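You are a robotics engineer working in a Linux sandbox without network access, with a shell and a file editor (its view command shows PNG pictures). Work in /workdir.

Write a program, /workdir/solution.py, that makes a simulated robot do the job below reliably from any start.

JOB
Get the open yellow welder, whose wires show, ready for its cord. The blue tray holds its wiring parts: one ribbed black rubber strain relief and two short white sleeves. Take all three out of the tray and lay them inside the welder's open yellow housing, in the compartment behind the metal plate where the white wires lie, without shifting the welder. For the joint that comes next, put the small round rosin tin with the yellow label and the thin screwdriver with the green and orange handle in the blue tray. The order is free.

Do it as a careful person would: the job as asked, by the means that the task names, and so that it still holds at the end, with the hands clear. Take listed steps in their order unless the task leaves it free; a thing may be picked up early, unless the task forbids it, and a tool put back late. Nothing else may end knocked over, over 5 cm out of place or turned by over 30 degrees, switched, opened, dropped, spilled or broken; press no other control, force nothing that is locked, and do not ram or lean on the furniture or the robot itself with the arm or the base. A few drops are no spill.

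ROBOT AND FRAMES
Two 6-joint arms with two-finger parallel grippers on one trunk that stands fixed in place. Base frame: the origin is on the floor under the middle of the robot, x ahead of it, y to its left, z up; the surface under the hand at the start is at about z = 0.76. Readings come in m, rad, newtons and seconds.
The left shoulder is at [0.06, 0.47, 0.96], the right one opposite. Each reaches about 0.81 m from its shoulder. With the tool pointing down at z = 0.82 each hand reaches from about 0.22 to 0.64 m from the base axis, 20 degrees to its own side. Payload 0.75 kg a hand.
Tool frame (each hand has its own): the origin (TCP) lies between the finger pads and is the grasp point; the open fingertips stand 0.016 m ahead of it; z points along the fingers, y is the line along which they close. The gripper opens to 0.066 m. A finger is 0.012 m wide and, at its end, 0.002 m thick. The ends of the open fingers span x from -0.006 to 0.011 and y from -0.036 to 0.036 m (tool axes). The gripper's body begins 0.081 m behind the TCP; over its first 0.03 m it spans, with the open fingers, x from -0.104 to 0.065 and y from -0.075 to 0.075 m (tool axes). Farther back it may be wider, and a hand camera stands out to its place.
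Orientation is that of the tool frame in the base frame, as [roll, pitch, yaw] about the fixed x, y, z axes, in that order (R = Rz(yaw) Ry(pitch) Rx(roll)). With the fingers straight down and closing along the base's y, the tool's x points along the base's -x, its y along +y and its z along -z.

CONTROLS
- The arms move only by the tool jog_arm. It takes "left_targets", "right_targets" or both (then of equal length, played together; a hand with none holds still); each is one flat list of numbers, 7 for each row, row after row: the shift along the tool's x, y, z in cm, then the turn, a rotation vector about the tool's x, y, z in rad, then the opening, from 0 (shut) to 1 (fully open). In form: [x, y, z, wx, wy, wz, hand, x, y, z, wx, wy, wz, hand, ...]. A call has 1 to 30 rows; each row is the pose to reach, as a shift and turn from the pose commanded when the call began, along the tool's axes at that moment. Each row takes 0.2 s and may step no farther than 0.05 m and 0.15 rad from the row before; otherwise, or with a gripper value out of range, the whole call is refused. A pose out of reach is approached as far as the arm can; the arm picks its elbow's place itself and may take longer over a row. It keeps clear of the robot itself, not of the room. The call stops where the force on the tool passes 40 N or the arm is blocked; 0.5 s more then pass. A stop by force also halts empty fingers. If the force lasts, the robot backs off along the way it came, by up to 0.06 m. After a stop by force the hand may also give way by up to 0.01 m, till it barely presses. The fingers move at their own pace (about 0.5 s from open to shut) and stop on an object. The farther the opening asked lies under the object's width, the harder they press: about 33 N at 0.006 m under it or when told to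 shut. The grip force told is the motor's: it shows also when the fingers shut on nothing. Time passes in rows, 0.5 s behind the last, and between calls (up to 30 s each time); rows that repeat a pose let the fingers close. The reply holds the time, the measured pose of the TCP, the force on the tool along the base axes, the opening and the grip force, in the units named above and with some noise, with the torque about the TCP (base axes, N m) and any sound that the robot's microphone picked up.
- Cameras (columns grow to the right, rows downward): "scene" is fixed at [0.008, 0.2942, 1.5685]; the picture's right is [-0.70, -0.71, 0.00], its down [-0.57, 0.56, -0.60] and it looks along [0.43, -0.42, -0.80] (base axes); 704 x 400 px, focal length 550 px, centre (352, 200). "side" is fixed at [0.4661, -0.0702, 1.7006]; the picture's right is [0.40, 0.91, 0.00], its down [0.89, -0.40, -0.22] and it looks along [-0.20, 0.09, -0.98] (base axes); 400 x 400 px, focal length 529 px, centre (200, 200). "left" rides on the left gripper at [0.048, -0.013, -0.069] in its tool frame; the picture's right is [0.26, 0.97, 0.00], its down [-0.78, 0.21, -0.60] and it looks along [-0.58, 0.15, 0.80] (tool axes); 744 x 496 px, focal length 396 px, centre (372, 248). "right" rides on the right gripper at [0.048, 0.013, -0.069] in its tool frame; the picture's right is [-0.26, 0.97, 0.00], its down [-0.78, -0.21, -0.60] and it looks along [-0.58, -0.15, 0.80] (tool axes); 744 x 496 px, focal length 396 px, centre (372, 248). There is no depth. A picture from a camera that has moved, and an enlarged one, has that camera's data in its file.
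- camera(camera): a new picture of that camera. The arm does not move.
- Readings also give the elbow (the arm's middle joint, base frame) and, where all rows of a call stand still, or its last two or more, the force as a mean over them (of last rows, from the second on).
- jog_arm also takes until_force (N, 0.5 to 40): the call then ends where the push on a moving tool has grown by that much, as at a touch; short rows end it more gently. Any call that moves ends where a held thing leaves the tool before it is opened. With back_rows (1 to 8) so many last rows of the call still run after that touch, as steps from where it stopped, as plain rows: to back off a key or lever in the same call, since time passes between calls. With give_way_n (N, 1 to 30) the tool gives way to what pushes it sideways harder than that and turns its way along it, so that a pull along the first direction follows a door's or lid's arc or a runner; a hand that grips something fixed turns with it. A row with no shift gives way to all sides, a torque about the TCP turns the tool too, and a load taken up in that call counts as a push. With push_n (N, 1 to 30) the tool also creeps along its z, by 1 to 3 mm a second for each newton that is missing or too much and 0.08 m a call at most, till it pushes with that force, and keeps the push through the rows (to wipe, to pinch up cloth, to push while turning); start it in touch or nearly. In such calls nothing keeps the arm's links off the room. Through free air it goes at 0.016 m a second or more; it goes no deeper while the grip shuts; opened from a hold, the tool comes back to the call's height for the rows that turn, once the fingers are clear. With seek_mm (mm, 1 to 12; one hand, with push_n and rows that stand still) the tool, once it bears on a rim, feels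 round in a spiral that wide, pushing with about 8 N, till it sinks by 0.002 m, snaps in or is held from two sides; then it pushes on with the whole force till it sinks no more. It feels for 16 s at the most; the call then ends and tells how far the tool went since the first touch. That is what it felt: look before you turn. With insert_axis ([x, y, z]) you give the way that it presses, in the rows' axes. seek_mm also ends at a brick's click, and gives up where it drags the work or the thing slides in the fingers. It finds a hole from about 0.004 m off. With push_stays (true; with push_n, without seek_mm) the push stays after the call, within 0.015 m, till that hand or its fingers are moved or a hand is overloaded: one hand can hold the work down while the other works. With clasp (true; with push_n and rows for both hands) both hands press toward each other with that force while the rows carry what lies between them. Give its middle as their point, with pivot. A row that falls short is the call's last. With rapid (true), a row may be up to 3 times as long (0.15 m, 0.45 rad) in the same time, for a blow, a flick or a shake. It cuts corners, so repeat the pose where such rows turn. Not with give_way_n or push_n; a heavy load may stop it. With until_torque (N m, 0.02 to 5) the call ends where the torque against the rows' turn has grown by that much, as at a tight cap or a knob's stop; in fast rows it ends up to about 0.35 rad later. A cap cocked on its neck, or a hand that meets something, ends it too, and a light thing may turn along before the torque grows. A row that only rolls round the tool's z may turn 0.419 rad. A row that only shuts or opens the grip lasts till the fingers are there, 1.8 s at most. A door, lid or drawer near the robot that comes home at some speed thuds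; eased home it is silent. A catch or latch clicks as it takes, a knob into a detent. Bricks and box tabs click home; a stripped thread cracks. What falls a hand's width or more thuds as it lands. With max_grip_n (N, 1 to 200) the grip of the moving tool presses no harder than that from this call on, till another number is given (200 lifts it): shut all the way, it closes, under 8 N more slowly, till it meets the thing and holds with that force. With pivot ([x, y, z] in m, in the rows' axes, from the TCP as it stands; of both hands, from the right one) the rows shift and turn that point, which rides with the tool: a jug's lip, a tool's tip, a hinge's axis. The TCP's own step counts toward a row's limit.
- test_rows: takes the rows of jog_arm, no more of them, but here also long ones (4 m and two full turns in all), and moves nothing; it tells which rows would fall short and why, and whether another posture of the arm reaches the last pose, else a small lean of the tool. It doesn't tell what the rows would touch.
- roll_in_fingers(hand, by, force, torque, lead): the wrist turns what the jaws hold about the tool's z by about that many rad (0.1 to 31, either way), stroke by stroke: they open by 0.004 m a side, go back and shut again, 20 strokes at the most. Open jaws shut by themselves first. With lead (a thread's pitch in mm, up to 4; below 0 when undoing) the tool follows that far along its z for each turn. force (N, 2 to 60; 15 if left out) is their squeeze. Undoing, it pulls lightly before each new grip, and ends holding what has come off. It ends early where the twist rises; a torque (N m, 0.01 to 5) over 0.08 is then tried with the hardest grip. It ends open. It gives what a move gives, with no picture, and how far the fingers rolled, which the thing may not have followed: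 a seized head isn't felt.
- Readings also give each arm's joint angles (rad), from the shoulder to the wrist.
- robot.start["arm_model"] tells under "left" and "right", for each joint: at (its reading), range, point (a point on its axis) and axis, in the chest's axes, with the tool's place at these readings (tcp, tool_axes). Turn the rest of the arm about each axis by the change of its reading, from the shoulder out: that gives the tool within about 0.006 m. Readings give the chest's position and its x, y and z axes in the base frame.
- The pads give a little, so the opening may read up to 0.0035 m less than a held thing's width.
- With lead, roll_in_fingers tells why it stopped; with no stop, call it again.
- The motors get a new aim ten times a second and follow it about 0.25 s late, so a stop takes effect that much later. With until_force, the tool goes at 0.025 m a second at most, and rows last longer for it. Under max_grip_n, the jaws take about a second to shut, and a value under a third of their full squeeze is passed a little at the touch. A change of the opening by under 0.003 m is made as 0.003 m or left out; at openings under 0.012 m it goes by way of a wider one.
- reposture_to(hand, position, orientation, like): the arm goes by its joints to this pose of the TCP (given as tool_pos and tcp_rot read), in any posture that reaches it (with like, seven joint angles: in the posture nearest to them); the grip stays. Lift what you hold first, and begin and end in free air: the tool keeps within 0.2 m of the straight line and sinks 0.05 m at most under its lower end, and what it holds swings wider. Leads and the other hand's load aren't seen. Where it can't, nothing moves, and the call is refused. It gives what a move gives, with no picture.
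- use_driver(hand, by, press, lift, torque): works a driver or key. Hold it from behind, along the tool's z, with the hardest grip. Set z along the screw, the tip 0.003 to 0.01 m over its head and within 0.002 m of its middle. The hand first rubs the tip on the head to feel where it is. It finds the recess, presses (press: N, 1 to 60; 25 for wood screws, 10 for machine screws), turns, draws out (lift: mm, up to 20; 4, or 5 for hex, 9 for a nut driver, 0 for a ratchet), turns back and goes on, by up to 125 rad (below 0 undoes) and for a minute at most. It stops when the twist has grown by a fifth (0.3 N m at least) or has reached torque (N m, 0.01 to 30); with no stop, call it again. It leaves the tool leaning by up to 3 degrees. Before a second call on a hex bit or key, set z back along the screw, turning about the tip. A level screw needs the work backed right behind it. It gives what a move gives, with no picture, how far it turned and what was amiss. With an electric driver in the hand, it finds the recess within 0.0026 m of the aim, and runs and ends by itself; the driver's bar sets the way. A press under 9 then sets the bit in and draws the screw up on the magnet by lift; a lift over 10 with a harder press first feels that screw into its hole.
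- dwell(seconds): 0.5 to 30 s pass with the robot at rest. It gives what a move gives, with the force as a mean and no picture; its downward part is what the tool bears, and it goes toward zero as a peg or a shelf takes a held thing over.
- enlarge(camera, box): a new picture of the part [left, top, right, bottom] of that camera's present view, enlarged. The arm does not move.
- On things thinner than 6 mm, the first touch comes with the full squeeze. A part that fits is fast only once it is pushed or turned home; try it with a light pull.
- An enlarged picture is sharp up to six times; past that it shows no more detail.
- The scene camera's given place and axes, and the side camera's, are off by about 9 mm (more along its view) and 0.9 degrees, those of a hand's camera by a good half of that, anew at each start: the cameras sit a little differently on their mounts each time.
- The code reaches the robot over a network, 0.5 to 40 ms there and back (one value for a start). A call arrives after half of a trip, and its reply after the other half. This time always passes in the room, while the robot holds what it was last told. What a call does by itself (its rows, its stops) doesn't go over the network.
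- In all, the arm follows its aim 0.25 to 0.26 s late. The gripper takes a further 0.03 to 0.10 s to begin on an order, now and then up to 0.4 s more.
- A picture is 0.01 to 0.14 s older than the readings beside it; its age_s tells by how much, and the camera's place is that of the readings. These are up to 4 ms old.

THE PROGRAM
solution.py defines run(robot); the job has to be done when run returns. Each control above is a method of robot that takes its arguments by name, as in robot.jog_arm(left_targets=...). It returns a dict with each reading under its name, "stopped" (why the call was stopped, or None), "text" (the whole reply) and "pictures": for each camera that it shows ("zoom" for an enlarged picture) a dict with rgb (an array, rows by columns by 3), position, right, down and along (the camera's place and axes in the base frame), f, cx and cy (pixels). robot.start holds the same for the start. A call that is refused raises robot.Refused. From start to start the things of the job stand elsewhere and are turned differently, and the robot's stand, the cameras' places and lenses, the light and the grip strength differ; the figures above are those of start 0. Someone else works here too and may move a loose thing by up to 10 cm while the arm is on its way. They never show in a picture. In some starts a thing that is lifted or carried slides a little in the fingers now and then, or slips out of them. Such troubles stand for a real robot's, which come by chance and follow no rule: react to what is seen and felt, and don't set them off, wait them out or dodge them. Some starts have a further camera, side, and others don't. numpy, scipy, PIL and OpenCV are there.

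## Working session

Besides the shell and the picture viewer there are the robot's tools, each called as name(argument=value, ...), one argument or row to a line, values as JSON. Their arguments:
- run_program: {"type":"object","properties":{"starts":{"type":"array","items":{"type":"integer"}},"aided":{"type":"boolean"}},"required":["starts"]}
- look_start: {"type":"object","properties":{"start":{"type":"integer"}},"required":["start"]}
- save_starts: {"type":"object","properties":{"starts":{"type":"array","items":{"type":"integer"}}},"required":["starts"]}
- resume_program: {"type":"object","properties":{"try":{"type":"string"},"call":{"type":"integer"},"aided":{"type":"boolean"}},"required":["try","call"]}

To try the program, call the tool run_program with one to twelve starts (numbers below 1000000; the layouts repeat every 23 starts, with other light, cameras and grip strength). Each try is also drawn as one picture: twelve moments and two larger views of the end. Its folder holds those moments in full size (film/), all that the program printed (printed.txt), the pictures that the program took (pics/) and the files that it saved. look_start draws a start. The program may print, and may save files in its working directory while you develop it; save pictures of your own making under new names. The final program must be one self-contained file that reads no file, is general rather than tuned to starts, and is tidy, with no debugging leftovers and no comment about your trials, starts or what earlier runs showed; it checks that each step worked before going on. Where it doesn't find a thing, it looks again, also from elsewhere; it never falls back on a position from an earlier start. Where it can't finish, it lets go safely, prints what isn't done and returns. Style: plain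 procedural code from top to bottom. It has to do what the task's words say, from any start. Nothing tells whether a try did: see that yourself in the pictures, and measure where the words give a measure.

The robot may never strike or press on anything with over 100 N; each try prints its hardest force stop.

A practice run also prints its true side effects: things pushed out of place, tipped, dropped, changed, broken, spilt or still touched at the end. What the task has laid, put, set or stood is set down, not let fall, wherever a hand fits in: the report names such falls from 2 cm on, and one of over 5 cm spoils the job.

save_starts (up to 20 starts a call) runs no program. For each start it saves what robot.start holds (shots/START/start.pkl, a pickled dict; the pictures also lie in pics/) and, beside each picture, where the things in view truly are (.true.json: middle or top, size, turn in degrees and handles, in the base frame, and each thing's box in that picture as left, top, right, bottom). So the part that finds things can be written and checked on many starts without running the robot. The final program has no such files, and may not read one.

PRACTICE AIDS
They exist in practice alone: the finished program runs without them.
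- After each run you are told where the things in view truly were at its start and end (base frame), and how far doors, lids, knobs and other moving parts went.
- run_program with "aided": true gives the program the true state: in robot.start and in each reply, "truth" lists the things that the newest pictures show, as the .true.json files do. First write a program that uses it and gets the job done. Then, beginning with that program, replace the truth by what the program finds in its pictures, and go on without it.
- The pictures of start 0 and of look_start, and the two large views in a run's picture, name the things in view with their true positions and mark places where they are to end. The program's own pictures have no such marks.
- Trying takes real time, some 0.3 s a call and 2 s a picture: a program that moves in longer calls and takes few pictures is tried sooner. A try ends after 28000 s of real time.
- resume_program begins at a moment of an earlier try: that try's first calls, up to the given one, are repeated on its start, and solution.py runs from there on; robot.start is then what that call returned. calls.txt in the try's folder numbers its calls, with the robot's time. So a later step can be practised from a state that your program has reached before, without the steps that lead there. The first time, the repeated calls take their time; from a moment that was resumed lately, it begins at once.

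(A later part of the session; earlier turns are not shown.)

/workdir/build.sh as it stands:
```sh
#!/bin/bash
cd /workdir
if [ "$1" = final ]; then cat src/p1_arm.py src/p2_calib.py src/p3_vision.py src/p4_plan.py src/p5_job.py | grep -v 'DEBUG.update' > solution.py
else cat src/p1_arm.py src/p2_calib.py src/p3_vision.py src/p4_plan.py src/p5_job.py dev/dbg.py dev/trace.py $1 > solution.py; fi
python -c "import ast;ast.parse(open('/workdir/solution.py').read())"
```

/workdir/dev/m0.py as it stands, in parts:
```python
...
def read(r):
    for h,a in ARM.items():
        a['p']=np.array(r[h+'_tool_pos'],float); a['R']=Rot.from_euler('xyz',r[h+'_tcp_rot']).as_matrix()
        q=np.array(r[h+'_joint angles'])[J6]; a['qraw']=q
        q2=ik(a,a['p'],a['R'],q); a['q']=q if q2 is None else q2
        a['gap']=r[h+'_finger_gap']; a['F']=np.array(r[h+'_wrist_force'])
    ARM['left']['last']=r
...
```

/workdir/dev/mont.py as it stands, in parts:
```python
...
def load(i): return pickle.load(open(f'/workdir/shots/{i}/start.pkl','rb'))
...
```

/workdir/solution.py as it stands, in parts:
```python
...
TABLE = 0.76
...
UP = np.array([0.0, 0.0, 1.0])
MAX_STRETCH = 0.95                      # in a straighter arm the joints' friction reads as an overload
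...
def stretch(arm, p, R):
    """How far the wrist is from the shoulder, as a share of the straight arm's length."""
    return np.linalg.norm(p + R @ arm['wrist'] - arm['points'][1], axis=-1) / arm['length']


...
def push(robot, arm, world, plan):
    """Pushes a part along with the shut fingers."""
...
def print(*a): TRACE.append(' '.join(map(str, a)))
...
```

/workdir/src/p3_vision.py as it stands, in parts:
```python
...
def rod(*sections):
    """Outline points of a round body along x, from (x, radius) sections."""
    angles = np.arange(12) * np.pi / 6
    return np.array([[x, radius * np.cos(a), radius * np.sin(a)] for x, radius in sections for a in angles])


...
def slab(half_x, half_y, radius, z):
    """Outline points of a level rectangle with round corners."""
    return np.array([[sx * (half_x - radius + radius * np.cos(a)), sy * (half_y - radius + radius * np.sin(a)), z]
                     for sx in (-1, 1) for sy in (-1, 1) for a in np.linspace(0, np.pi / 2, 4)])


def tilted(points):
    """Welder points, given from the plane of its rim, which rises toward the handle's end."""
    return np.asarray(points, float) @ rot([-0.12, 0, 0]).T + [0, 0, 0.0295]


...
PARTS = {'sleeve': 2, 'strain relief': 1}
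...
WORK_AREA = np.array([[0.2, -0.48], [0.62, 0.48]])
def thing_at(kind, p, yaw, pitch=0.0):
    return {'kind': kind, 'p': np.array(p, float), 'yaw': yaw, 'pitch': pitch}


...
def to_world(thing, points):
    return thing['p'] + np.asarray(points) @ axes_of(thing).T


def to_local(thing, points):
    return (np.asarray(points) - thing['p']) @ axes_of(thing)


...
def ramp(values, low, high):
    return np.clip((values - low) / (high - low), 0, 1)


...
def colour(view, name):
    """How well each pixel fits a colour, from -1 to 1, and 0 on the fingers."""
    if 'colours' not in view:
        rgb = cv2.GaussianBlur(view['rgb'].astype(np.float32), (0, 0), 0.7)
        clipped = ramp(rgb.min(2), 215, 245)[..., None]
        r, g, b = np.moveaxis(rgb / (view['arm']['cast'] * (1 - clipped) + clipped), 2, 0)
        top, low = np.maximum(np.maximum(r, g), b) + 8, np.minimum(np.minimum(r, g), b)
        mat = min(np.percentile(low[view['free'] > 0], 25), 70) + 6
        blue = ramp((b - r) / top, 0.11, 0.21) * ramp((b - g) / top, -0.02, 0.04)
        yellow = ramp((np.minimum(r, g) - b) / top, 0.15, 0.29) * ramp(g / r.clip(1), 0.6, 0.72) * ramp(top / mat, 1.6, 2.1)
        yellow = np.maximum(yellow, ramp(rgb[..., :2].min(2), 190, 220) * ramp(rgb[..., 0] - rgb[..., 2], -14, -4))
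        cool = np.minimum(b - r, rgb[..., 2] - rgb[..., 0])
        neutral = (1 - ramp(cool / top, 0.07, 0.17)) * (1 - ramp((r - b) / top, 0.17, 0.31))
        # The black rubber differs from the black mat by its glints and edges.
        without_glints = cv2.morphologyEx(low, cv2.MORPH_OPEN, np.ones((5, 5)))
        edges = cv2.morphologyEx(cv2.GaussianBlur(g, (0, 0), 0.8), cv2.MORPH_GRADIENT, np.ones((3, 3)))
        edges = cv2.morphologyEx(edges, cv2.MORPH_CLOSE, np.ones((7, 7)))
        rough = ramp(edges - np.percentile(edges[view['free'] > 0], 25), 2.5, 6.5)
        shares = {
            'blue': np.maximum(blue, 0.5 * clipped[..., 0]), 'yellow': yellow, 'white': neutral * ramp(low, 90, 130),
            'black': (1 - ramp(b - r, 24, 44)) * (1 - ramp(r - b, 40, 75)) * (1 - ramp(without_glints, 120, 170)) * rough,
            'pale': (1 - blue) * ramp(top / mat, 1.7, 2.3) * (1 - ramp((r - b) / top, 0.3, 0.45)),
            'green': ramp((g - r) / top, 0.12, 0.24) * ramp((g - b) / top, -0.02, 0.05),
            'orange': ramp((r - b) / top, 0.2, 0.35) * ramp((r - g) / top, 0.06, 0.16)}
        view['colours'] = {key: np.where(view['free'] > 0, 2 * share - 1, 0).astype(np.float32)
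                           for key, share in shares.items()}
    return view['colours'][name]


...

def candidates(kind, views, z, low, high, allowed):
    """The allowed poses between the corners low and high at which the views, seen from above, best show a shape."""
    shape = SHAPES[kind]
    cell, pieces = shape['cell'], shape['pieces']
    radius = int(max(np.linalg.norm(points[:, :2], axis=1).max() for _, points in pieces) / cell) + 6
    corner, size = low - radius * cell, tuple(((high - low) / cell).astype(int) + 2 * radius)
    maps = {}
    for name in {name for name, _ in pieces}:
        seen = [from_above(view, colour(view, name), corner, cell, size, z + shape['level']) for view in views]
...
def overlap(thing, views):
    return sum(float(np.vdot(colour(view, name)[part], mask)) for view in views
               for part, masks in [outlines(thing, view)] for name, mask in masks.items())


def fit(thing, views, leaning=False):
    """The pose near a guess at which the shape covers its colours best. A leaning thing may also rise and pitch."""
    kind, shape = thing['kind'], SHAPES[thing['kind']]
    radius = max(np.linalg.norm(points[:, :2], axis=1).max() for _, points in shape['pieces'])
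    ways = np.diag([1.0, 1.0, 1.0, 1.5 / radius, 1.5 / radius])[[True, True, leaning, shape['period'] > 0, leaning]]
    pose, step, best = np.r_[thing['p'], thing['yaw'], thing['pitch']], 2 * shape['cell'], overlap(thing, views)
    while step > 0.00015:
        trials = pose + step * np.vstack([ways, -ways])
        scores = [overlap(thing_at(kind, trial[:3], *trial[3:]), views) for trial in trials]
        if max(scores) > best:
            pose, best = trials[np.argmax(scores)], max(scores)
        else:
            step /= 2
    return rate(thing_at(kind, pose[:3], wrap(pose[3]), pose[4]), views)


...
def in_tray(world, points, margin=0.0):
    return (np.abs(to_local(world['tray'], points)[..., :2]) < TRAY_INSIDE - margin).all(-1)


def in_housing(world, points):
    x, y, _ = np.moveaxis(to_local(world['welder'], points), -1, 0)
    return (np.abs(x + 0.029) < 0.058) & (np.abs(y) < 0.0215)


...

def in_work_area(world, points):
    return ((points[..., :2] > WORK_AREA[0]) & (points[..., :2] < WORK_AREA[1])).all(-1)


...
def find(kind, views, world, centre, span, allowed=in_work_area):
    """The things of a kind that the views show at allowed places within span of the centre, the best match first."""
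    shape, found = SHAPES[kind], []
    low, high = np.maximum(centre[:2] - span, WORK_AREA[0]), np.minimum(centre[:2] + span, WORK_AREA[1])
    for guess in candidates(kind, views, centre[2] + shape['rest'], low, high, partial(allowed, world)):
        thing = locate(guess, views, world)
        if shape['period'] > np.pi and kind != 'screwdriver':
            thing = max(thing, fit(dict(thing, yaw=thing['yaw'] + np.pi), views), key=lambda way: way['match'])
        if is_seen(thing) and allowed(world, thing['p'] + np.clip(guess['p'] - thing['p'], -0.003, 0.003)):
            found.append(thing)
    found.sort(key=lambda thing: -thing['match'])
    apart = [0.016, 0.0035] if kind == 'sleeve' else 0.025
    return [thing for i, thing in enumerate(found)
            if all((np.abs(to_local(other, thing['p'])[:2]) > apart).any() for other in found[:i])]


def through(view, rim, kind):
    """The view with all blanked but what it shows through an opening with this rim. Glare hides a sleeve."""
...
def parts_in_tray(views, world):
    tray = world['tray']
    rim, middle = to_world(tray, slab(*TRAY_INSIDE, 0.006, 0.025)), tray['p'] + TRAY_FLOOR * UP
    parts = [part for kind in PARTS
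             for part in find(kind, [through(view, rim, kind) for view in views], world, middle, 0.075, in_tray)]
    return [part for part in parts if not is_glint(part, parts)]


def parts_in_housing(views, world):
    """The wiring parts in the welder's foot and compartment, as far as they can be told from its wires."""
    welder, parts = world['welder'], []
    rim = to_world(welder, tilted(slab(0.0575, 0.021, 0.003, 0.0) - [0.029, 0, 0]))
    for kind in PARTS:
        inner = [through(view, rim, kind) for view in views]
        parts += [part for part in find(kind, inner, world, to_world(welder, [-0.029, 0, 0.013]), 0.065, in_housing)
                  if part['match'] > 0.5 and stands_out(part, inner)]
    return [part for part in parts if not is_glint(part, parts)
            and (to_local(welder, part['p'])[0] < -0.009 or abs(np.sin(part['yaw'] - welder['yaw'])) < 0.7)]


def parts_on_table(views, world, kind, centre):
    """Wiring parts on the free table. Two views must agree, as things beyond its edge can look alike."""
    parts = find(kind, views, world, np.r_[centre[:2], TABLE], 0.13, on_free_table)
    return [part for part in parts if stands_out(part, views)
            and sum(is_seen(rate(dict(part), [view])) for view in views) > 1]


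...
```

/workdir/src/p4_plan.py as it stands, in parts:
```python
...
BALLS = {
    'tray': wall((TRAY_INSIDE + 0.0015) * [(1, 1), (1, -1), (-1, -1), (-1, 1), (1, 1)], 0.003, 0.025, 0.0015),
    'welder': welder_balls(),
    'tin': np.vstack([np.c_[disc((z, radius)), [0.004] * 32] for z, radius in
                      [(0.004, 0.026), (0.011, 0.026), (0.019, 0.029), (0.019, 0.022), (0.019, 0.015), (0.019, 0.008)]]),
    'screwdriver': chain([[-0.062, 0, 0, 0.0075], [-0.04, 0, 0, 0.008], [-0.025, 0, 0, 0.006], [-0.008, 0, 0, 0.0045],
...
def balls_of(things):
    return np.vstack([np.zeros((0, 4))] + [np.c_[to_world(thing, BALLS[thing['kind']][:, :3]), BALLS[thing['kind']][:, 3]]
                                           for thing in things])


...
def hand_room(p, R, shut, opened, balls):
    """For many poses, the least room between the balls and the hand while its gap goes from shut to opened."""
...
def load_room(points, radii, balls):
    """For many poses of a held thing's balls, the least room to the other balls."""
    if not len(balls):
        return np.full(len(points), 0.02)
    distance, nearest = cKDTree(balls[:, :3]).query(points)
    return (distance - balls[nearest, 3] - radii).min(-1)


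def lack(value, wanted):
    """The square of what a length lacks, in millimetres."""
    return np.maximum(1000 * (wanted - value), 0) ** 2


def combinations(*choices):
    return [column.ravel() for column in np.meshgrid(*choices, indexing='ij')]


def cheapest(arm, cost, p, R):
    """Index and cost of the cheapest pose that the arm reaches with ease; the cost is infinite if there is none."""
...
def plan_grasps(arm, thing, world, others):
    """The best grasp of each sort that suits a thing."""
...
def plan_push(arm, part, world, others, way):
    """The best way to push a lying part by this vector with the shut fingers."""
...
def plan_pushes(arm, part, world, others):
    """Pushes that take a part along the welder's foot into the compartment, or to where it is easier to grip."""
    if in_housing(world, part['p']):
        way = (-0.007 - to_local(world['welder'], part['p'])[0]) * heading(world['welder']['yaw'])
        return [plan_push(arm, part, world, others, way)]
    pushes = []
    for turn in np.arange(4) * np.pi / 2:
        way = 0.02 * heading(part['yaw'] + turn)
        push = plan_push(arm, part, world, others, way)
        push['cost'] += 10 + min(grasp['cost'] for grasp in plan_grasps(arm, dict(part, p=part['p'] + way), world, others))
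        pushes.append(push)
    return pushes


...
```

View /workdir/view/a.png

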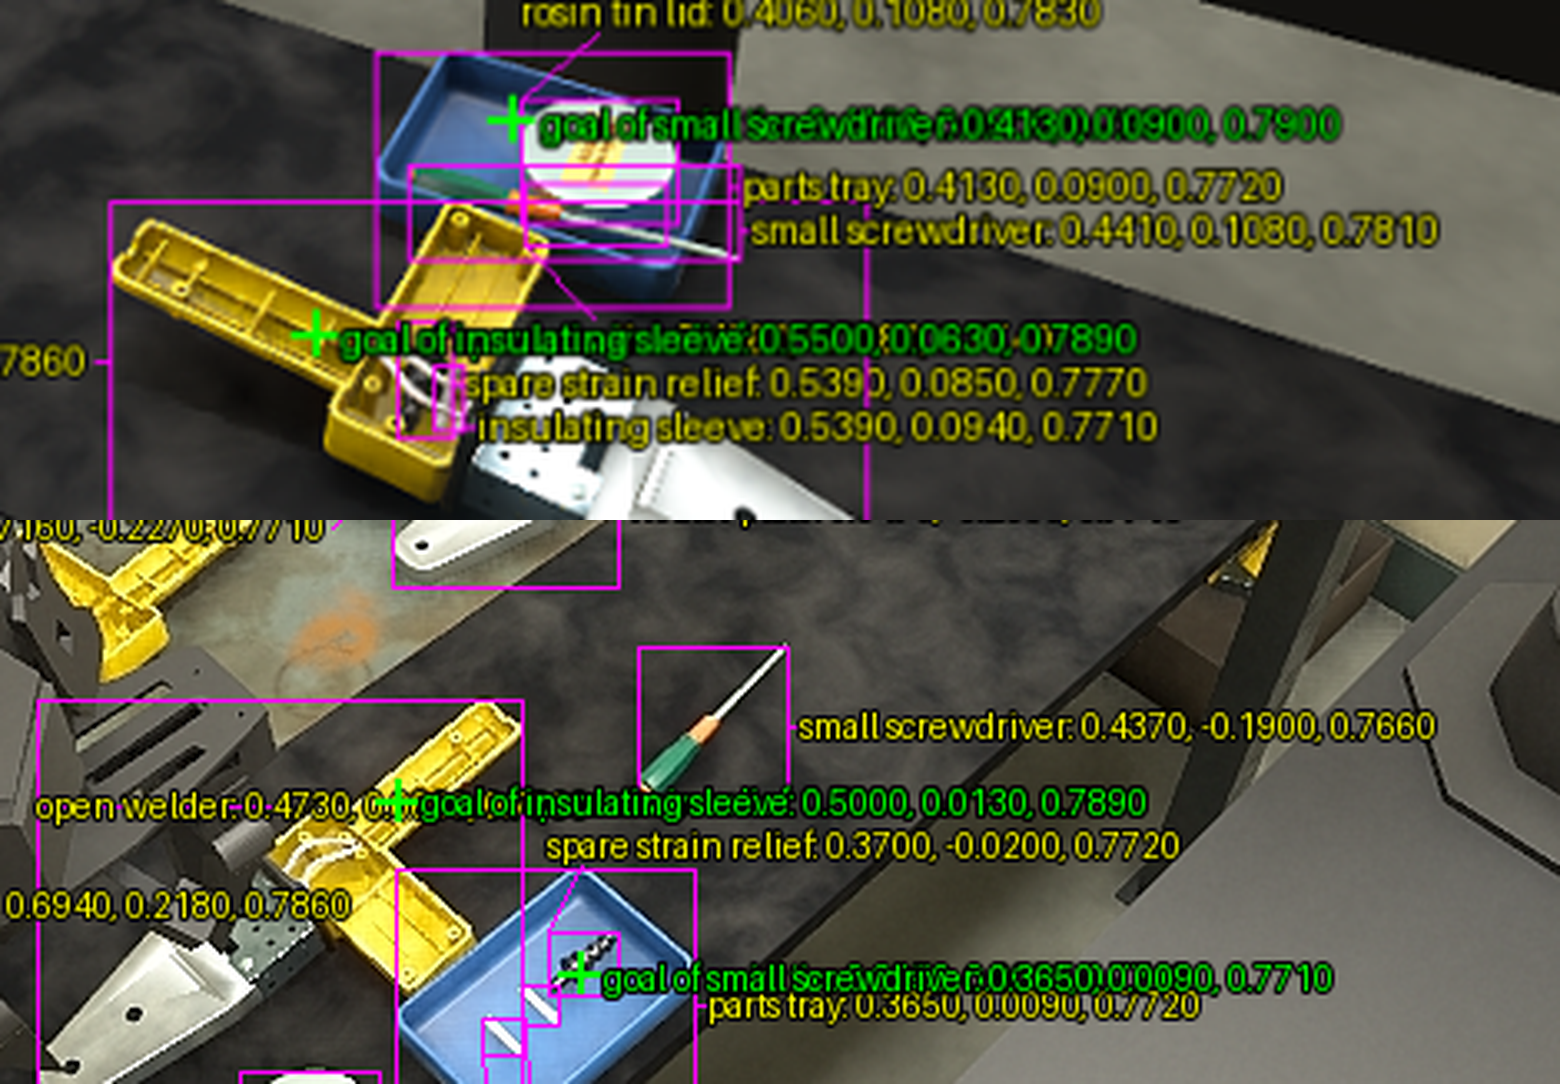

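```bash
cd /workdir && ./build.sh final && awk 'length>120 {print FILENAME":"FNR": "length": "$0}' src/*.py; python -m pyflakes solution.py 2>&1 | head; grep -n -i "debug\|truth\|trial \|start [0-9]\|open(" solution.py; python - <<'E'
import ast,re
s=open('/workdir/solution.py').read(); t=ast.parse(s)
for n in t.body:
    if isinstance(n,ast.FunctionDef):
        if len(re.findall(r'\b'+n.name+r'\b',s))<2: print('unused',n.name)
        used={x.id for x in ast.walk(n) if isinstance(x,ast.Name) and isinstance(x.ctx,ast.Load)}
        for a in n.args.args:
            if a.arg not in used: print('unused arg',n.name,a.arg)
        for x in ast.walk(n):
            if isinstance(x,ast.Name) and isinstance(x.ctx,ast.Store) and x.id not in used and x.id!='_': print('unused var',n.name,x.id)
E
```

```text
src/p3_vision.py:39: 125:         ('yellow', tilted(np.vstack([slab(0.0595, 0.0232, 0.004, 0.0), slab(0.056, 0.022, 0.004, -0.016)]) - [0.029, 0, 0])),
src/p3_vision.py:53: 123:         ('black', rod((-0.022, 0.0032), (0.002, 0.006), (0.007, 0.006))), ('black', rod((0.006, 0.0075), (0.009, 0.0075))),
src/p3_vision.py:101: 124:         yellow = ramp((np.minimum(r, g) - b) / top, 0.15, 0.29) * ramp(g / r.clip(1), 0.6, 0.72) * ramp(top / mat, 1.6, 2.1)
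src/p3_vision.py:112: 122:             'black': (1 - ramp(b - r, 24, 44)) * (1 - ramp(r - b, 40, 75)) * (1 - ramp(without_glints, 120, 170)) * rough,
src/p3_vision.py:250: 128:     near, _ = cKDTree(balls_of([world[kind] for kind in ('tin', 'screwdriver') if kind in world])[:, :2]).query(points[..., :2])
src/p4_plan.py:22: 128:     wires = [[(-0.008, 0.0225, 0.006), (-0.001, 0.014, 0.006), (0, 0.008, 0.006), (-0.004, -0.004, 0.003), (-0.006, -0.016, 0)],
src/p4_plan.py:38: 121:                       [(0.004, 0.026), (0.011, 0.026), (0.019, 0.029), (0.019, 0.022), (0.019, 0.015), (0.019, 0.008)]]),
src/p4_plan.py:47: 122:     return np.vstack([np.zeros((0, 4))] + [np.c_[to_world(thing, BALLS[thing['kind']][:, :3]), BALLS[thing['kind']][:, 3]]
src/p4_plan.py:62: 126:     balls = balls[np.linalg.norm(balls[:, :2] - p[:, :2].mean(0), axis=1) < np.where(balls[:, 2] > TABLE + 0.03, 0.16, 0.085)]
src/p4_plan.py:166: 127:     yaw, lean, way, height = combinations(np.arange(-np.pi, np.pi, np.pi / 12), [0.0, 0.15, 0.3, 0.45], [-1, 1], [0.006, 0.01])
src/p4_plan.py:202: 122:     walled_off = (in_tray(world, p) != in_tray(world, part['p'])) | (in_housing(world, p) != in_housing(world, part['p']))
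src/p4_plan.py:221: 123:         push['cost'] += 10 + min(grasp['cost'] for grasp in plan_grasps(arm, dict(part, p=part['p'] + way), world, others))
src/p4_plan.py:264: 122:     rough = np.where(stretch(arm, p, R) < MAX_STRETCH, cost + 0.6 * lack(load_room(points, radii, balls), 0.0045), np.inf)
src/p4_plan.py:267: 124:     way = np.maximum((to_local(welder, points)[..., 0] + radii).max(1) + 0.013, 0)[:, None] * (inward - slope[:, None] * UP)
src/p4_plan.py:274: 121:     i, cost = cheapest(arm, cost + 0.6 * lack(room, 0.0045) + 0.5 * lack(hand, 0.004) + lack(over, 0.0035) + slope, p, R)
src/p4_plan.py:285: 123:             np.pi / 2 + np.add.outer([0, np.pi], [-0.3, 0, 0.3]).ravel(), lean + np.array([0, 0.1, 0.2]), [-0.12, 0, 0.12],
src/p4_plan.py:289: 131:             np.add.outer([0, np.pi], np.arange(-0.3, 0.31, 0.075)).ravel(), [-0.3, -0.15, 0, 0.15, 0.3], [-0.4, -0.2, 0, 0.2, 0.4],
src/p4_plan.py:300: 142:     cost = lack(hand_room(p, R, held['width'], held['swing'], np.vstack([balls, neighbours])), 0.0025) + lack(room, 0.0025) + 2 * np.abs(roll)
src/p4_plan.py:306: 141:         cost += 0.04 * lack(-fall, -0.002) + 200 * np.abs(y) + 20 * (1 - in_tray(world, points).mean(1)) + 50 * ~in_tray(world, points[:, 0])
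python3.13: No module named pyflakes
708:        scores = [overlap(thing_at(kind, trial[:3], *trial[3:]), views) for trial in trials]
unused arg in_work_area world
unused run
```

```bash
cd /workdir && python - <<'E'
def sub(path, a, b):
    s=open(path).read(); assert s.count(a)==1,(path,a,s.count(a)); open(path,'w').write(s.replace(a,b))
p='src/p3_vision.py'
sub(p,"tilted(np.vstack([slab(0.0595, 0.0232, 0.004, 0.0), slab(0.056, 0.022, 0.004, -0.016)]) - [0.029, 0, 0])),","tilted(np.r_[slab(0.0595, 0.0232, 0.004, 0.0), slab(0.056, 0.022, 0.004, -0.016)] - [0.029, 0, 0])),")
sub(p,"(0.007, 0.006))), ('black', rod((0.006, 0.0075), (0.009, 0.0075))),","(0.007, 0.006))),\n        ('black', rod((0.006, 0.0075), (0.009, 0.0075))),")
sub(p,"""        yellow = ramp((np.minimum(r, g) - b) / top, 0.15, 0.29) * ramp(g / r.clip(1), 0.6, 0.72) * ramp(top / mat, 1.6, 2.1)
""","""        yellow = ramp((np.minimum(r, g) - b) / top, 0.15, 0.29) * ramp(g / r.clip(1), 0.6, 0.72)
        yellow *= ramp(top / mat, 1.6, 2.1)
""")
sub(p,"""        rough = ramp(edges""","""        dark = (1 - ramp(b - r, 24, 44)) * (1 - ramp(r - b, 40, 75)) * (1 - ramp(without_glints, 120, 170))
        rough = ramp(edges""")
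sub(p,"""'yellow': yellow, 'white': neutral * ramp(low, 90, 130),
            'black': (1 - ramp(b - r, 24, 44)) * (1 - ramp(r - b, 40, 75)) * (1 - ramp(without_glints, 120, 170)) * rough,
""","""'yellow': yellow,
            'white': neutral * ramp(low, 90, 130), 'black': dark * rough,
""")
sub(p,"""    near, _ = cKDTree(balls_of([world[kind] for kind in ('tin', 'screwdriver') if kind in world])[:, :2]).query(points[..., :2])
""","""    loose = balls_of([world[kind] for kind in ('tin', 'screwdriver') if kind in world])
    near, _ = cKDTree(loose[:, :2]).query(points[..., :2])
""")
sub(p,"""        trials = pose + step * np.vstack([ways, -ways])
        scores = [overlap(thing_at(kind, trial[:3], *trial[3:]), views) for trial in trials]
        if max(scores) > best:
            pose, best = trials[np.argmax(scores)], max(scores)""","""        nearby = pose + step * np.vstack([ways, -ways])
        scores = [overlap(thing_at(kind, other[:3], *other[3:]), views) for other in nearby]
        if max(scores) > best:
            pose, best = nearby[np.argmax(scores)], max(scores)""")
sub(p,"""def in_work_area(world, points):
    return ((points[..., :2] > WORK_AREA[0]) & (points[..., :2] < WORK_AREA[1])).all(-1)
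""","""def in_work_area(points):
    return ((points[..., :2] > WORK_AREA[0]) & (points[..., :2] < WORK_AREA[1])).all(-1)
""")
sub(p,"low, high, partial(allowed, world)):","low, high, allowed):")
sub(p,"allowed(world, thing['p'] +","allowed(thing['p'] +")
sub(p,"""    parts = [part for kind in PARTS
             for part in find(kind, [through(view, rim, kind) for view in views], world, middle, 0.075, in_tray)]
""","""    parts = []
    for kind in PARTS:
        parts += find(kind, [through(view, rim, kind) for view in views], world, middle, 0.075, partial(in_tray, world))
""")
sub(p,"""        parts += [part for part in find(kind, inner, world, to_world(welder, [-0.029, 0, 0.013]), 0.065, in_housing)
                  if part['match']""","""        found = find(kind, inner, world, to_world(welder, [-0.029, 0, 0.013]), 0.065, partial(in_housing, world))
        parts += [part for part in found if part['match']""")
sub(p,"0.13, on_free_table)","0.13, partial(on_free_table, world))")
p='src/p4_plan.py'
sub(p,"(0, 0.008, 0.006), (-0.004, -0.004, 0.003), (-0.006, -0.016, 0)],","(0, 0.008, 0.006), (-0.004, -0.004, 0.003),\n              (-0.006, -0.016, 0)],")
sub(p,"""                      [(0.004, 0.026), (0.011, 0.026), (0.019, 0.029), (0.019, 0.022), (0.019, 0.015), (0.019, 0.008)]]),""","""                      zip([0.004, 0.011] + [0.019] * 4, [0.026, 0.026, 0.029, 0.022, 0.015, 0.008])]),""")
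sub(p,"""    return np.vstack([np.zeros((0, 4))] + [np.c_[to_world(thing, BALLS[thing['kind']][:, :3]), BALLS[thing['kind']][:, 3]]
                                           for thing in things])
""","""    placed = [np.c_[to_world(thing, BALLS[thing['kind']][:, :3]), BALLS[thing['kind']][:, 3]] for thing in things]
    return np.vstack([np.zeros((0, 4))] + placed)
""")
sub(p,"""    balls = balls[np.linalg.norm(balls[:, :2] - p[:, :2].mean(0), axis=1) < np.where(balls[:, 2] > TABLE + 0.03, 0.16, 0.085)]
""","""    reach = np.where(balls[:, 2] > TABLE + 0.03, 0.16, 0.085)
    balls = balls[np.linalg.norm(balls[:, :2] - p[:, :2].mean(0), axis=1) < reach]
""")
sub(p,"combinations(np.arange(-np.pi, np.pi, np.pi / 12), [0.0, 0.15, 0.3, 0.45], [-1, 1], [0.006, 0.01])","combinations(\n        np.arange(-np.pi, np.pi, np.pi / 12), [0.0, 0.15, 0.3, 0.45], [-1, 1], [0.006, 0.01])")
sub(p,"""    walled_off = (in_tray(world, p) != in_tray(world, part['p'])) | (in_housing(world, p) != in_housing(world, part['p']))
""","""    walled_off = in_tray(world, p) != in_tray(world, part['p'])
    walled_off |= in_housing(world, p) != in_housing(world, part['p'])
""")
sub(p,"""        push = plan_push(arm, part, world, others, way)
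        push['cost'] += 10 + min(grasp['cost'] for grasp in plan_grasps(arm, dict(part, p=part['p'] + way), world, others))
        pushes.append(push)
""","""        plan = plan_push(arm, part, world, others, way)
        grasps = plan_grasps(arm, dict(part, p=part['p'] + way), world, others)
        plan['cost'] += 10 + min(grasp['cost'] for grasp in grasps)
        pushes.append(plan)
""")
sub(p,"""    rough = np.where(stretch(arm, p, R) < MAX_STRETCH, cost + 0.6 * lack(load_room(points, radii, balls), 0.0045), np.inf)
""","""    rough = cost + 0.6 * lack(load_room(points, radii, balls), 0.0045)
    rough[stretch(arm, p, R) >= MAX_STRETCH] = np.inf
""")
sub(p,"""    way = np.maximum((to_local(welder, points)[..., 0] + radii).max(1) + 0.013, 0)[:, None] * (inward - slope[:, None] * UP)
""","""    under_wires = np.maximum((to_local(welder, points)[..., 0] + radii).max(1) + 0.013, 0)
    way = under_wires[:, None] * (inward - slope[:, None] * UP)
""")
sub(p,"""    i, cost = cheapest(arm, cost + 0.6 * lack(room, 0.0045) + 0.5 * lack(hand, 0.004) + lack(over, 0.0035) + slope, p, R)
""","""    cost += 0.6 * lack(room, 0.0045) + 0.5 * lack(hand, 0.004) + lack(over, 0.0035) + slope
    i, cost = cheapest(arm, cost, p, R)
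""")
sub(p,"""lean + np.array([0, 0.1, 0.2]), [-0.12, 0, 0.12],
            np.arange(-0.02""","""lean + np.array([0, 0.1, 0.2]),
            [-0.12, 0, 0.12], np.arange(-0.02""")
sub(p,"""[-0.3, -0.15, 0, 0.15, 0.3], [-0.4, -0.2, 0, 0.2, 0.4],
            [-0.014, -0.011, 0.011, 0.014], np.outer([-1, 1], np.arange(0.022, 0.036, 0.002)).ravel(), [0.001])""","""[-0.3, -0.15, 0, 0.15, 0.3],
            [-0.4, -0.2, 0, 0.2, 0.4], [-0.014, -0.011, 0.011, 0.014],
            np.outer([-1, 1], np.arange(0.022, 0.036, 0.002)).ravel(), [0.001])""")
sub(p,"""    cost = lack(hand_room(p, R, held['width'], held['swing'], np.vstack([balls, neighbours])), 0.0025) + lack(room, 0.0025) + 2 * np.abs(roll)
""","""    hand = hand_room(p, R, held['width'], held['swing'], np.vstack([balls, neighbours]))
    cost = lack(hand, 0.0025) + lack(room, 0.0025) + 2 * np.abs(roll)
""")
sub(p,""" + 200 * np.abs(y) + 20 * (1 - in_tray(world, points).mean(1)) + 50 * ~in_tray(world, points[:, 0])
""",""" + 200 * np.abs(y)
        cost += 20 * (1 - in_tray(world, points).mean(1)) + 50 * ~in_tray(world, points[:, 0])
""")
E
./build.sh final && awk 'length>120 {print FILENAME":"FNR": "length}' solution.py; python dev/t26.py 029_start26 029_start30; python dev/t20.py 029_start27 2>&1 | tail -5 | cut -c1-200; wc -l solution.py
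```

```text
029_start26 tin l load 19 hand 20 low 44 turn 17 | scr r load 44 hand 20 low 68 turn -121
029_start30 tin l load 18 hand 20 low 43 turn 64 | scr r load 44 hand 20 low 68 turn -116
029_start27 46:T0.94 lt82 lt80 tt72 | 72:T0.95 lt83 lt82 tt69 | 108:T0.93 lt82 lt83 tt64(e3) | 145:T0.93 lt82 lh63 tt63 | 182:T0.94 lh56(e4) lh52 tt61(e3) | 216:T0.95 lh63 lh63(e4) th61(e3)
1507 solution.py
```

run_program(
  starts=[101,102,103,104,105,106,107,108,109,110],
)

```text
start 101: the program ran to its end; ended at 461 s after 249 calls; force stops 0; side effects: none; picture: runs/030_start101/film.png
truly, at the start (base frame, m): spare strain relief middle [0.32, 0.03, 0.772], turned -90.0 degrees; open welder middle [0.423, 0.113, 0.786], turned -90.0 degrees; insulating sleeve middle [0.32, 0.06, 0.766], turned 0.0 degrees; insulating sleeve middle [0.32, 0.085, 0.766], turned 0.0 degrees; rosin tin middle [0.34, 0.19, 0.77], turned -90.0 degrees; parts tray middle [0.315, 0.059, 0.772], turned -90.0 degrees; small screwdriver middle [0.451, -0.158, 0.766], turned 50.0 degrees; rosin tin lid middle [0.34, 0.19, 0.779], turned -90.0 degrees; heater plate middle [0.597, -0.159, 0.771], turned -92.0 degrees
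truly, at the end (base frame, m): spare strain relief middle [0.438, 0.092, 0.776], turned -7.0 degrees; open welder middle [0.423, 0.113, 0.786], turned -90.0 degrees; insulating sleeve middle [0.444, 0.1, 0.769], turned 177.0 degrees; insulating sleeve middle [0.441, 0.104, 0.769], turned -2.0 degrees; rosin tin middle [0.309, 0.075, 0.774], turned -110.0 degrees; parts tray middle [0.315, 0.059, 0.772], turned -90.0 degrees; small screwdriver middle [0.348, 0.073, 0.78], turned 81.0 degrees; rosin tin lid middle [0.309, 0.075, 0.783], turned -110.0 degrees; heater plate middle [0.597, -0.159, 0.771], turned -92.0 degrees; short screw middle [0.61, 0.44, 0.762], turned 160.0 degrees; long-nose pliers middle [0.664, -0.367, 0.766], turned -35.0 degrees; housing cover middle [0.648, 0.194, 0.808], turned -86.0 degrees; pliers handle middle [0.66, -0.33, 0.766], turned to 0.0 degrees (shut 0.0, open 28.0); closed welder middle [0.644, 0.268, 0.786], turned -86.0 degrees
truly, parts that move: pliers handle turns from 0 (shut) to 28 (open) degrees: 0 at the start, 0 to 0 on the way, 0 at the end
Done.

start 102: the program ran to its end; ended at 471 s after 257 calls; force stops 0; side effects: none; picture: runs/030_start102/film.png
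truly, at the start (base frame, m): spare strain relief middle [0.37, 0.03, 0.772], turned -90.0 degrees; open welder middle [0.506, 0.101, 0.786], turned -90.0 degrees; insulating sleeve middle [0.37, 0.06, 0.766], turned 0.0 degrees; insulating sleeve middle [0.37, 0.085, 0.766], turned 0.0 degrees; rosin tin middle [0.39, 0.19, 0.77], turned -90.0 degrees; parts tray middle [0.365, 0.059, 0.772], turned -90.0 degrees; small screwdriver middle [0.389, -0.202, 0.766], turned -11.0 degrees; rosin tin lid middle [0.39, 0.19, 0.779], turned -90.0 degrees; short screw middle [0.635, 0.16, 0.762], turned 20.0 degrees; heater plate middle [0.647, -0.159, 0.771], turned -92.0 degrees; housing cover middle [0.698, 0.194, 0.808], turned -86.0 degrees
truly, at the end (base frame, m): spare strain relief middle [0.524, 0.074, 0.777], turned 8.0 degrees; open welder middle [0.506, 0.101, 0.786], turned -90.0 degrees; insulating sleeve middle [0.53, 0.092, 0.768], turned -1.0 degrees; rosin tin middle [0.357, 0.09, 0.774], turned -57.0 degrees; parts tray middle [0.362, 0.074, 0.772], turned -89.0 degrees; small screwdriver middle [0.396, 0.093, 0.781], turned 85.0 degrees; rosin tin lid middle [0.357, 0.09, 0.783], turned -57.0 degrees; short screw middle [0.635, 0.16, 0.762], turned 20.0 degrees; short screw middle [0.66, 0.44, 0.762], turned 160.0 degrees; housing cover middle [0.698, 0.194, 0.808], turned -86.0 degrees; heater plate middle [0.647, -0.159, 0.771], turned -92.0 degrees
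truly, parts that move: pliers handle turns from 0 (shut) to 28 (open) degrees: 0 at the start, 0 to 0 on the way, 0 at the end
Done.

start 103: the program ran to its end; ended at 463 s after 256 calls; force stops 0; side effects: none; picture: runs/030_start103/film.png
truly, at the start (base frame, m): spare strain relief middle [0.37, -0.02, 0.772], turned -90.0 degrees; open welder middle [0.473, 0.063, 0.786], turned -90.0 degrees; insulating sleeve middle [0.37, 0.01, 0.766], turned 0.0 degrees; insulating sleeve middle [0.37, 0.035, 0.766], turned 0.0 degrees; rosin tin middle [0.39, 0.14, 0.77], turned -90.0 degrees; parts tray middle [0.365, 0.009, 0.772], turned -90.0 degrees; small screwdriver middle [0.386, -0.188, 0.766], turned -74.0 degrees; rosin tin lid middle [0.39, 0.14, 0.779], turned -90.0 degrees; heater plate middle [0.647, -0.209, 0.771], turned -92.0 degrees
truly, at the end (base frame, m): spare strain relief middle [0.488, 0.049, 0.776], turned -1.0 degrees; open welder middle [0.473, 0.063, 0.786], turned -90.0 degrees; insulating sleeve middle [0.492, 0.036, 0.771], turned -159.0 degrees; insulating sleeve middle [0.488, 0.041, 0.771], turned 22.0 degrees; rosin tin middle [0.358, 0.028, 0.774], turned -76.0 degrees; parts tray middle [0.364, 0.013, 0.772], turned -89.0 degrees; small screwdriver middle [0.394, 0.027, 0.78], turned 83.0 degrees; rosin tin lid middle [0.358, 0.028, 0.783], turned -76.0 degrees; heater plate middle [0.647, -0.209, 0.771], turned -92.0 degrees; short screw middle [0.66, 0.39, 0.762], turned 160.0 degrees
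truly, parts that move: pliers handle turns from 0 (shut) to 28 (open) degrees: 0 at the start, 0 to 0 on the way, 0 at the end
Done.

start 104: the program ran to its end; ended at 459 s after 251 calls; force stops 0; side effects: none; picture: runs/030_start104/film.png
truly, at the start (base frame, m): spare strain relief middle [0.42, 0.03, 0.772], turned -90.0 degrees; open welder middle [0.523, 0.113, 0.786], turned -90.0 degrees; insulating sleeve middle [0.42, 0.06, 0.766], turned 0.0 degrees; insulating sleeve middle [0.42, 0.085, 0.766], turned 0.0 degrees; rosin tin middle [0.44, 0.19, 0.77], turned -90.0 degrees; parts tray middle [0.415, 0.059, 0.772], turned -90.0 degrees; small screwdriver middle [0.4, -0.136, 0.766], turned -85.0 degrees; rosin tin lid middle [0.44, 0.19, 0.779], turned -90.0 degrees
truly, at the end (base frame, m): spare strain relief middle [0.539, 0.096, 0.775], turned 11.0 degrees; open welder middle [0.523, 0.113, 0.786], turned -90.0 degrees; insulating sleeve middle [0.544, 0.084, 0.771], turned -157.0 degrees; insulating sleeve middle [0.54, 0.088, 0.771], turned 26.0 degrees; rosin tin middle [0.41, 0.077, 0.774], turned -76.0 degrees; parts tray middle [0.415, 0.061, 0.772], turned -90.0 degrees; small screwdriver middle [0.447, 0.075, 0.78], turned 80.0 degrees; rosin tin lid middle [0.41, 0.077, 0.783], turned -76.0 degrees
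truly, parts that move: pliers handle turns from 0 (shut) to 28 (open) degrees: 0 at the start, 0 to 0 on the way, 0 at the end
Done.

start 105: the program ran to its end; ended at 502 s after 273 calls; force stops 0; side effects: none; picture: runs/030_start105/film.png
truly, at the start (base frame, m): spare strain relief middle [0.37, -0.02, 0.772], turned -90.0 degrees; open welder middle [0.473, 0.063, 0.786], turned -90.0 degrees; insulating sleeve middle [0.37, 0.01, 0.766], turned 0.0 degrees; insulating sleeve middle [0.37, 0.035, 0.766], turned 0.0 degrees; rosin tin middle [0.39, 0.14, 0.77], turned -90.0 degrees; parts tray middle [0.365, 0.009, 0.772], turned -90.0 degrees; small screwdriver middle [0.391, -0.183, 0.766], turned -149.0 degrees; rosin tin lid middle [0.39, 0.14, 0.779], turned -90.0 degrees; short screw middle [0.635, 0.11, 0.762], turned 20.0 degrees; housing cover middle [0.698, 0.144, 0.808], turned -86.0 degrees; heater plate middle [0.647, -0.209, 0.771], turned -92.0 degrees
truly, at the end (base frame, m): spare strain relief middle [0.49, 0.037, 0.777], turned 11.0 degrees; open welder middle [0.473, 0.063, 0.786], turned -90.0 degrees; insulating sleeve middle [0.493, 0.054, 0.769], turned -2.0 degrees; insulating sleeve middle [0.489, 0.05, 0.77], turned -2.0 degrees; rosin tin middle [0.359, 0.035, 0.774], turned -78.0 degrees; parts tray middle [0.364, 0.02, 0.772], turned -91.0 degrees; small screwdriver middle [0.398, 0.035, 0.78], turned 80.0 degrees; rosin tin lid middle [0.359, 0.035, 0.783], turned -78.0 degrees; heater plate middle [0.647, -0.209, 0.771], turned -92.0 degrees
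truly, parts that move: pliers handle turns from 0 (shut) to 28 (open) degrees: 0 at the start, 0 to 0 on the way, 0 at the end
Done.

start 106: the program ran to its end; ended at 639 s after 322 calls; force stops 0; side effects: none; picture: runs/030_start106/film.png
truly, at the start (base frame, m): spare strain relief middle [0.37, -0.02, 0.772], turned -90.0 degrees; open welder middle [0.513, 0.076, 0.786], turned -90.0 degrees; insulating sleeve middle [0.37, 0.01, 0.766], turned 0.0 degrees; insulating sleeve middle [0.37, 0.035, 0.766], turned 0.0 degrees; rosin tin middle [0.39, 0.14, 0.77], turned -90.0 degrees; parts tray middle [0.365, 0.009, 0.772], turned -90.0 degrees; small screwdriver middle [0.522, -0.285, 0.766], turned -65.0 degrees; rosin tin lid middle [0.39, 0.14, 0.779], turned -90.0 degrees; heater plate middle [0.647, -0.209, 0.771], turned -92.0 degrees; heater plate middle [0.716, -0.227, 0.771], turned -91.0 degrees
truly, at the end (base frame, m): spare strain relief middle [0.526, 0.048, 0.777], turned 9.0 degrees; open welder middle [0.513, 0.076, 0.786], turned -90.0 degrees; rosin tin middle [0.362, 0.024, 0.774], turned -97.0 degrees; parts tray middle [0.366, 0.008, 0.772], turned -90.0 degrees; small screwdriver middle [0.398, 0.021, 0.78], turned 81.0 degrees; rosin tin lid middle [0.362, 0.024, 0.783], turned -97.0 degrees; heater plate middle [0.647, -0.209, 0.771], turned -92.0 degrees; short screw middle [0.66, 0.39, 0.762], turned 160.0 degrees
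truly, parts that move: pliers handle turns from 0 (shut) to 28 (open) degrees: 0 at the start, 0 to 0 on the way, 0 at the end
Done.

start 107: the program ran to its end; ended at 461 s after 254 calls; force stops 0; side effects: none; picture: runs/030_start107/film.png
truly, at the start (base frame, m): spare strain relief middle [0.32, 0.03, 0.772], turned -90.0 degrees; open welder middle [0.423, 0.113, 0.786], turned -90.0 degrees; insulating sleeve middle [0.32, 0.06, 0.766], turned 0.0 degrees; insulating sleeve middle [0.32, 0.085, 0.766], turned 0.0 degrees; rosin tin middle [0.34, 0.19, 0.77], turned -90.0 degrees; parts tray middle [0.315, 0.059, 0.772], turned -90.0 degrees; small screwdriver middle [0.472, -0.284, 0.766], turned -91.0 degrees; rosin tin lid middle [0.34, 0.19, 0.779], turned -90.0 degrees; heater plate middle [0.597, -0.159, 0.771], turned -92.0 degrees; heater plate middle [0.666, -0.177, 0.771], turned -91.0 degrees; short screw middle [0.585, 0.16, 0.762], turned 20.0 degrees
truly, at the end (base frame, m): spare strain relief middle [0.44, 0.098, 0.776], turned -7.0 degrees; open welder middle [0.423, 0.113, 0.786], turned -90.0 degrees; insulating sleeve middle [0.439, 0.081, 0.772], turned 179.0 degrees; insulating sleeve middle [0.438, 0.087, 0.772], turned -2.0 degrees; rosin tin middle [0.308, 0.086, 0.774], turned -78.0 degrees; parts tray middle [0.316, 0.068, 0.772], turned -90.0 degrees; small screwdriver middle [0.346, 0.079, 0.78], turned 78.0 degrees; rosin tin lid middle [0.308, 0.086, 0.783], turned -78.0 degrees; short screw middle [0.58, -0.405, 0.762], turned -70.0 degrees; short screw middle [0.61, 0.44, 0.762], turned 160.0 degrees; heater plate middle [0.597, -0.159, 0.771], turned -92.0 degrees; long-nose pliers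 middle [0.664, -0.367, 0.766], turned -35.0 degrees; housing cover middle [0.648, 0.194, 0.808], turned -86.0 degrees; closed welder middle [0.644, 0.268, 0.786], turned -86.0 degrees; pliers handle middle [0.66, -0.33, 0.766], turned to 0.0 degrees (shut 0.0, open 28.0)
truly, parts that move: pliers handle turns from 0 (shut) to 28 (open) degrees: 0 at the start, 0 to 0 on the way, 0 at the end
Done.

start 108: the program ran to its end; ended at 466 s after 256 calls; force stops 0; side effects: none; picture: runs/030_start108/film.png
truly, at the start (base frame, m): spare strain relief middle [0.37, -0.02, 0.772], turned -90.0 degrees; open welder middle [0.472, 0.064, 0.786], turned -90.0 degrees; insulating sleeve middle [0.37, 0.01, 0.766], turned 0.0 degrees; insulating sleeve middle [0.37, 0.035, 0.766], turned 0.0 degrees; rosin tin middle [0.39, 0.14, 0.77], turned -90.0 degrees; parts tray middle [0.365, 0.009, 0.772], turned -90.0 degrees; small screwdriver middle [0.508, -0.209, 0.766], turned -88.0 degrees; rosin tin lid middle [0.39, 0.14, 0.779], turned -90.0 degrees; short screw middle [0.635, 0.11, 0.762], turned 20.0 degrees; heater plate middle [0.647, -0.209, 0.771], turned -92.0 degrees; housing cover middle [0.698, 0.144, 0.808], turned -86.0 degrees
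truly, at the end (base frame, m): spare strain relief middle [0.491, 0.035, 0.777], turned 6.0 degrees; open welder middle [0.472, 0.064, 0.786], turned -90.0 degrees; insulating sleeve middle [0.497, 0.034, 0.768], turned -166.0 degrees; insulating sleeve middle [0.494, 0.054, 0.769], turned -2.0 degrees; rosin tin middle [0.358, 0.031, 0.774], turned -76.0 degrees; parts tray middle [0.366, 0.014, 0.772], turned -90.0 degrees; small screwdriver middle [0.394, 0.026, 0.78], turned 86.0 degrees; rosin tin lid middle [0.358, 0.031, 0.783], turned -76.0 degrees; heater plate middle [0.647, -0.209, 0.771], turned -92.0 degrees; short screw middle [0.66, 0.39, 0.762], turned 160.0 degrees
truly, parts that move: pliers handle turns from 0 (shut) to 28 (open) degrees: 0 at the start, 0 to 0 on the way, 0 at the end
Done.

start 109: the program ran to its end; ended at 457 s after 250 calls; force stops 0; side effects: none; picture: runs/030_start109/film.png
truly, at the start (base frame, m): spare strain relief middle [0.32, 0.03, 0.772], turned -90.0 degrees; open welder middle [0.423, 0.113, 0.786], turned -90.0 degrees; insulating sleeve middle [0.32, 0.06, 0.766], turned 0.0 degrees; insulating sleeve middle [0.32, 0.085, 0.766], turned 0.0 degrees; rosin tin middle [0.34, 0.19, 0.77], turned -90.0 degrees; parts tray middle [0.315, 0.059, 0.772], turned -90.0 degrees; small screwdriver middle [0.373, -0.138, 0.766], turned 113.0 degrees; rosin tin lid middle [0.34, 0.19, 0.779], turned -90.0 degrees; short screw middle [0.585, 0.16, 0.762], turned 20.0 degrees; housing cover middle [0.648, 0.194, 0.808], turned -86.0 degrees; heater plate middle [0.597, -0.159, 0.771], turned -92.0 degrees; closed welder middle [0.644, 0.268, 0.786], turned -86.0 degrees; heater plate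 middle [0.666, -0.177, 0.771], turned -91.0 degrees; housing cover middle [0.717, 0.028, 0.773], turned -82.0 degrees
truly, at the end (base frame, m): spare strain relief middle [0.439, 0.097, 0.776], turned -6.0 degrees; open welder middle [0.423, 0.113, 0.786], turned -90.0 degrees; insulating sleeve middle [0.438, 0.088, 0.772], turned -11.0 degrees; rosin tin middle [0.307, 0.085, 0.774], turned -62.0 degrees; parts tray middle [0.313, 0.066, 0.772], turned -89.0 degrees; small screwdriver middle [0.346, 0.081, 0.78], turned 81.0 degrees; rosin tin lid middle [0.307, 0.085, 0.783], turned -62.0 degrees; short screw middle [0.61, 0.44, 0.762], turned 160.0 degrees; short screw middle [0.585, 0.16, 0.762], turned 20.0 degrees; heater plate middle [0.597, -0.159, 0.771], turned -92.0 degrees; housing cover middle [0.648, 0.194, 0.808], turned -86.0 degrees; closed welder middle [0.644, 0.268, 0.786], turned -86.0 degrees; pliers handle middle [0.66, -0.33, 0.766], turned to 0.0 degrees (shut 0.0, open 28.0)
truly, parts that move: pliers handle turns from 0 (shut) to 28 (open) degrees: 0 at the start, 0 to 0 on the way, 0 at the end
Done.

start 110: the program ran to its end; ended at 470 s after 261 calls; force stops 0; side effects: none; picture: runs/030_start110/film.png
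truly, at the start (base frame, m): spare strain relief middle [0.42, 0.03, 0.772], turned -90.0 degrees; open welder middle [0.523, 0.113, 0.786], turned -90.0 degrees; insulating sleeve middle [0.42, 0.06, 0.766], turned 0.0 degrees; insulating sleeve middle [0.42, 0.085, 0.766], turned 0.0 degrees; rosin tin middle [0.44, 0.19, 0.77], turned -90.0 degrees; parts tray middle [0.415, 0.059, 0.772], turned -90.0 degrees; small screwdriver middle [0.468, -0.208, 0.766], turned 16.0 degrees; rosin tin lid middle [0.44, 0.19, 0.779], turned -90.0 degrees; heater plate middle [0.697, -0.159, 0.771], turned -92.0 degrees
truly, at the end (base frame, m): spare strain relief middle [0.539, 0.088, 0.777], turned 5.0 degrees; open welder middle [0.523, 0.113, 0.786], turned -90.0 degrees; rosin tin middle [0.406, 0.077, 0.774], turned -76.0 degrees; parts tray middle [0.415, 0.059, 0.772], turned -90.0 degrees; small screwdriver middle [0.442, 0.071, 0.78], turned 89.0 degrees; rosin tin lid middle [0.406, 0.077, 0.783], turned -76.0 degrees
truly, parts that move: pliers handle turns from 0 (shut) to 28 (open) degrees: 0 at the start, 0 to 0 on the way, 0 at the end
Done.
```

```bash
cd /workdir && ls runs/030_start106 runs/030_start106/pics | head -30 | tr '\n' ' '; ls runs/030_start106/pics | wc -l; cat $(ls runs/030_start106/pics/*.json | tail -1); echo; head -5 runs/030_start106/calls.txt | cut -c1-200; cat runs/030_start106/printed.txt
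```

```text
runs/030_start106: calls.txt film film.png pics printed.txt solution.py  runs/030_start106/pics: 000_left.json 000_left.png 000_right.json 000_right.png 000_scene.json 000_scene.png 000_side.json 000_side.png 007_left.json 007_left.png 010_left.json 010_left.png 012_left.json 012_left.png 015_left.json 015_left.png 017_left.json 017_left.png 020_left.json 020_left.png 022_left.json 174
{"position": [0.3363, -0.0364, 0.9968], "right": [-0.9623, 0.2648, -0.0618], "down": [0.1814, 0.7946, 0.5794], "along": [0.2025, 0.5464, -0.8127], "f": 395.7, "cx": 372.0, "cy": 248.0, "age_s": 0.046}
1 0.8 s reposture_to
2 3.5 s jog_arm
3 4.2 s reposture_to
4 6.6 s jog_arm
5 10.7 s jog_arm
Done.
```

```bash
cd /workdir && cat > dev/end.py <<'E'
"""crops of the compartment from the last good pictures of a run: python dev/end.py RUN:wx:wy ...   (true welder middle)"""
import sys,glob,json,cv2,numpy as np
rows=[]
for a in sys.argv[1:]:
    run,wx,wy=a.split(':'); c=np.array([float(wx)+0.027-0.008,float(wy)-0.0275+0.005,0.775]); found=[]
    for f in sorted(glob.glob(f'runs/{run}/pics/*_left.json'))[::-1]:
        j=json.load(open(f)); d=c-j['position']; z=d@j['along']; u=j['cx']+j['f']*(d@j['right'])/z; v=j['cy']+j['f']*(d@j['down'])/z
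        if z>0 and 130<u<610 and 40<v<250 and np.linalg.norm(d)<0.29 and np.hypot(*d[:2])<0.12: found.append((f,u,v,z))
    tiles=[]
    for f,u,v,z in found[:4]:
        im=cv2.imread(f[:-4]+'png'); Z=320/(0.105*396/z)
        t=cv2.warpAffine(im,np.array([[Z,0,160-Z*u],[0,Z,130-Z*v]]),(320,260),flags=cv2.INTER_CUBIC); cv2.putText(t,run[9:]+' #'+f.split('/')[-1][:3],(4,16),0,0.5,(0,0,255),1); tiles.append(t)
    rows.append(np.hstack(tiles+[np.zeros((260,320,3),np.uint8)]*(4-len(tiles))))
cv2.imwrite('view/a.png',np.vstack(rows))
E
python dev/end.py 030_start102:0.506:0.101 030_start106:0.513:0.076 030_start109:0.423:0.113 030_start110:0.523:0.113
```

```text
(no output)
```

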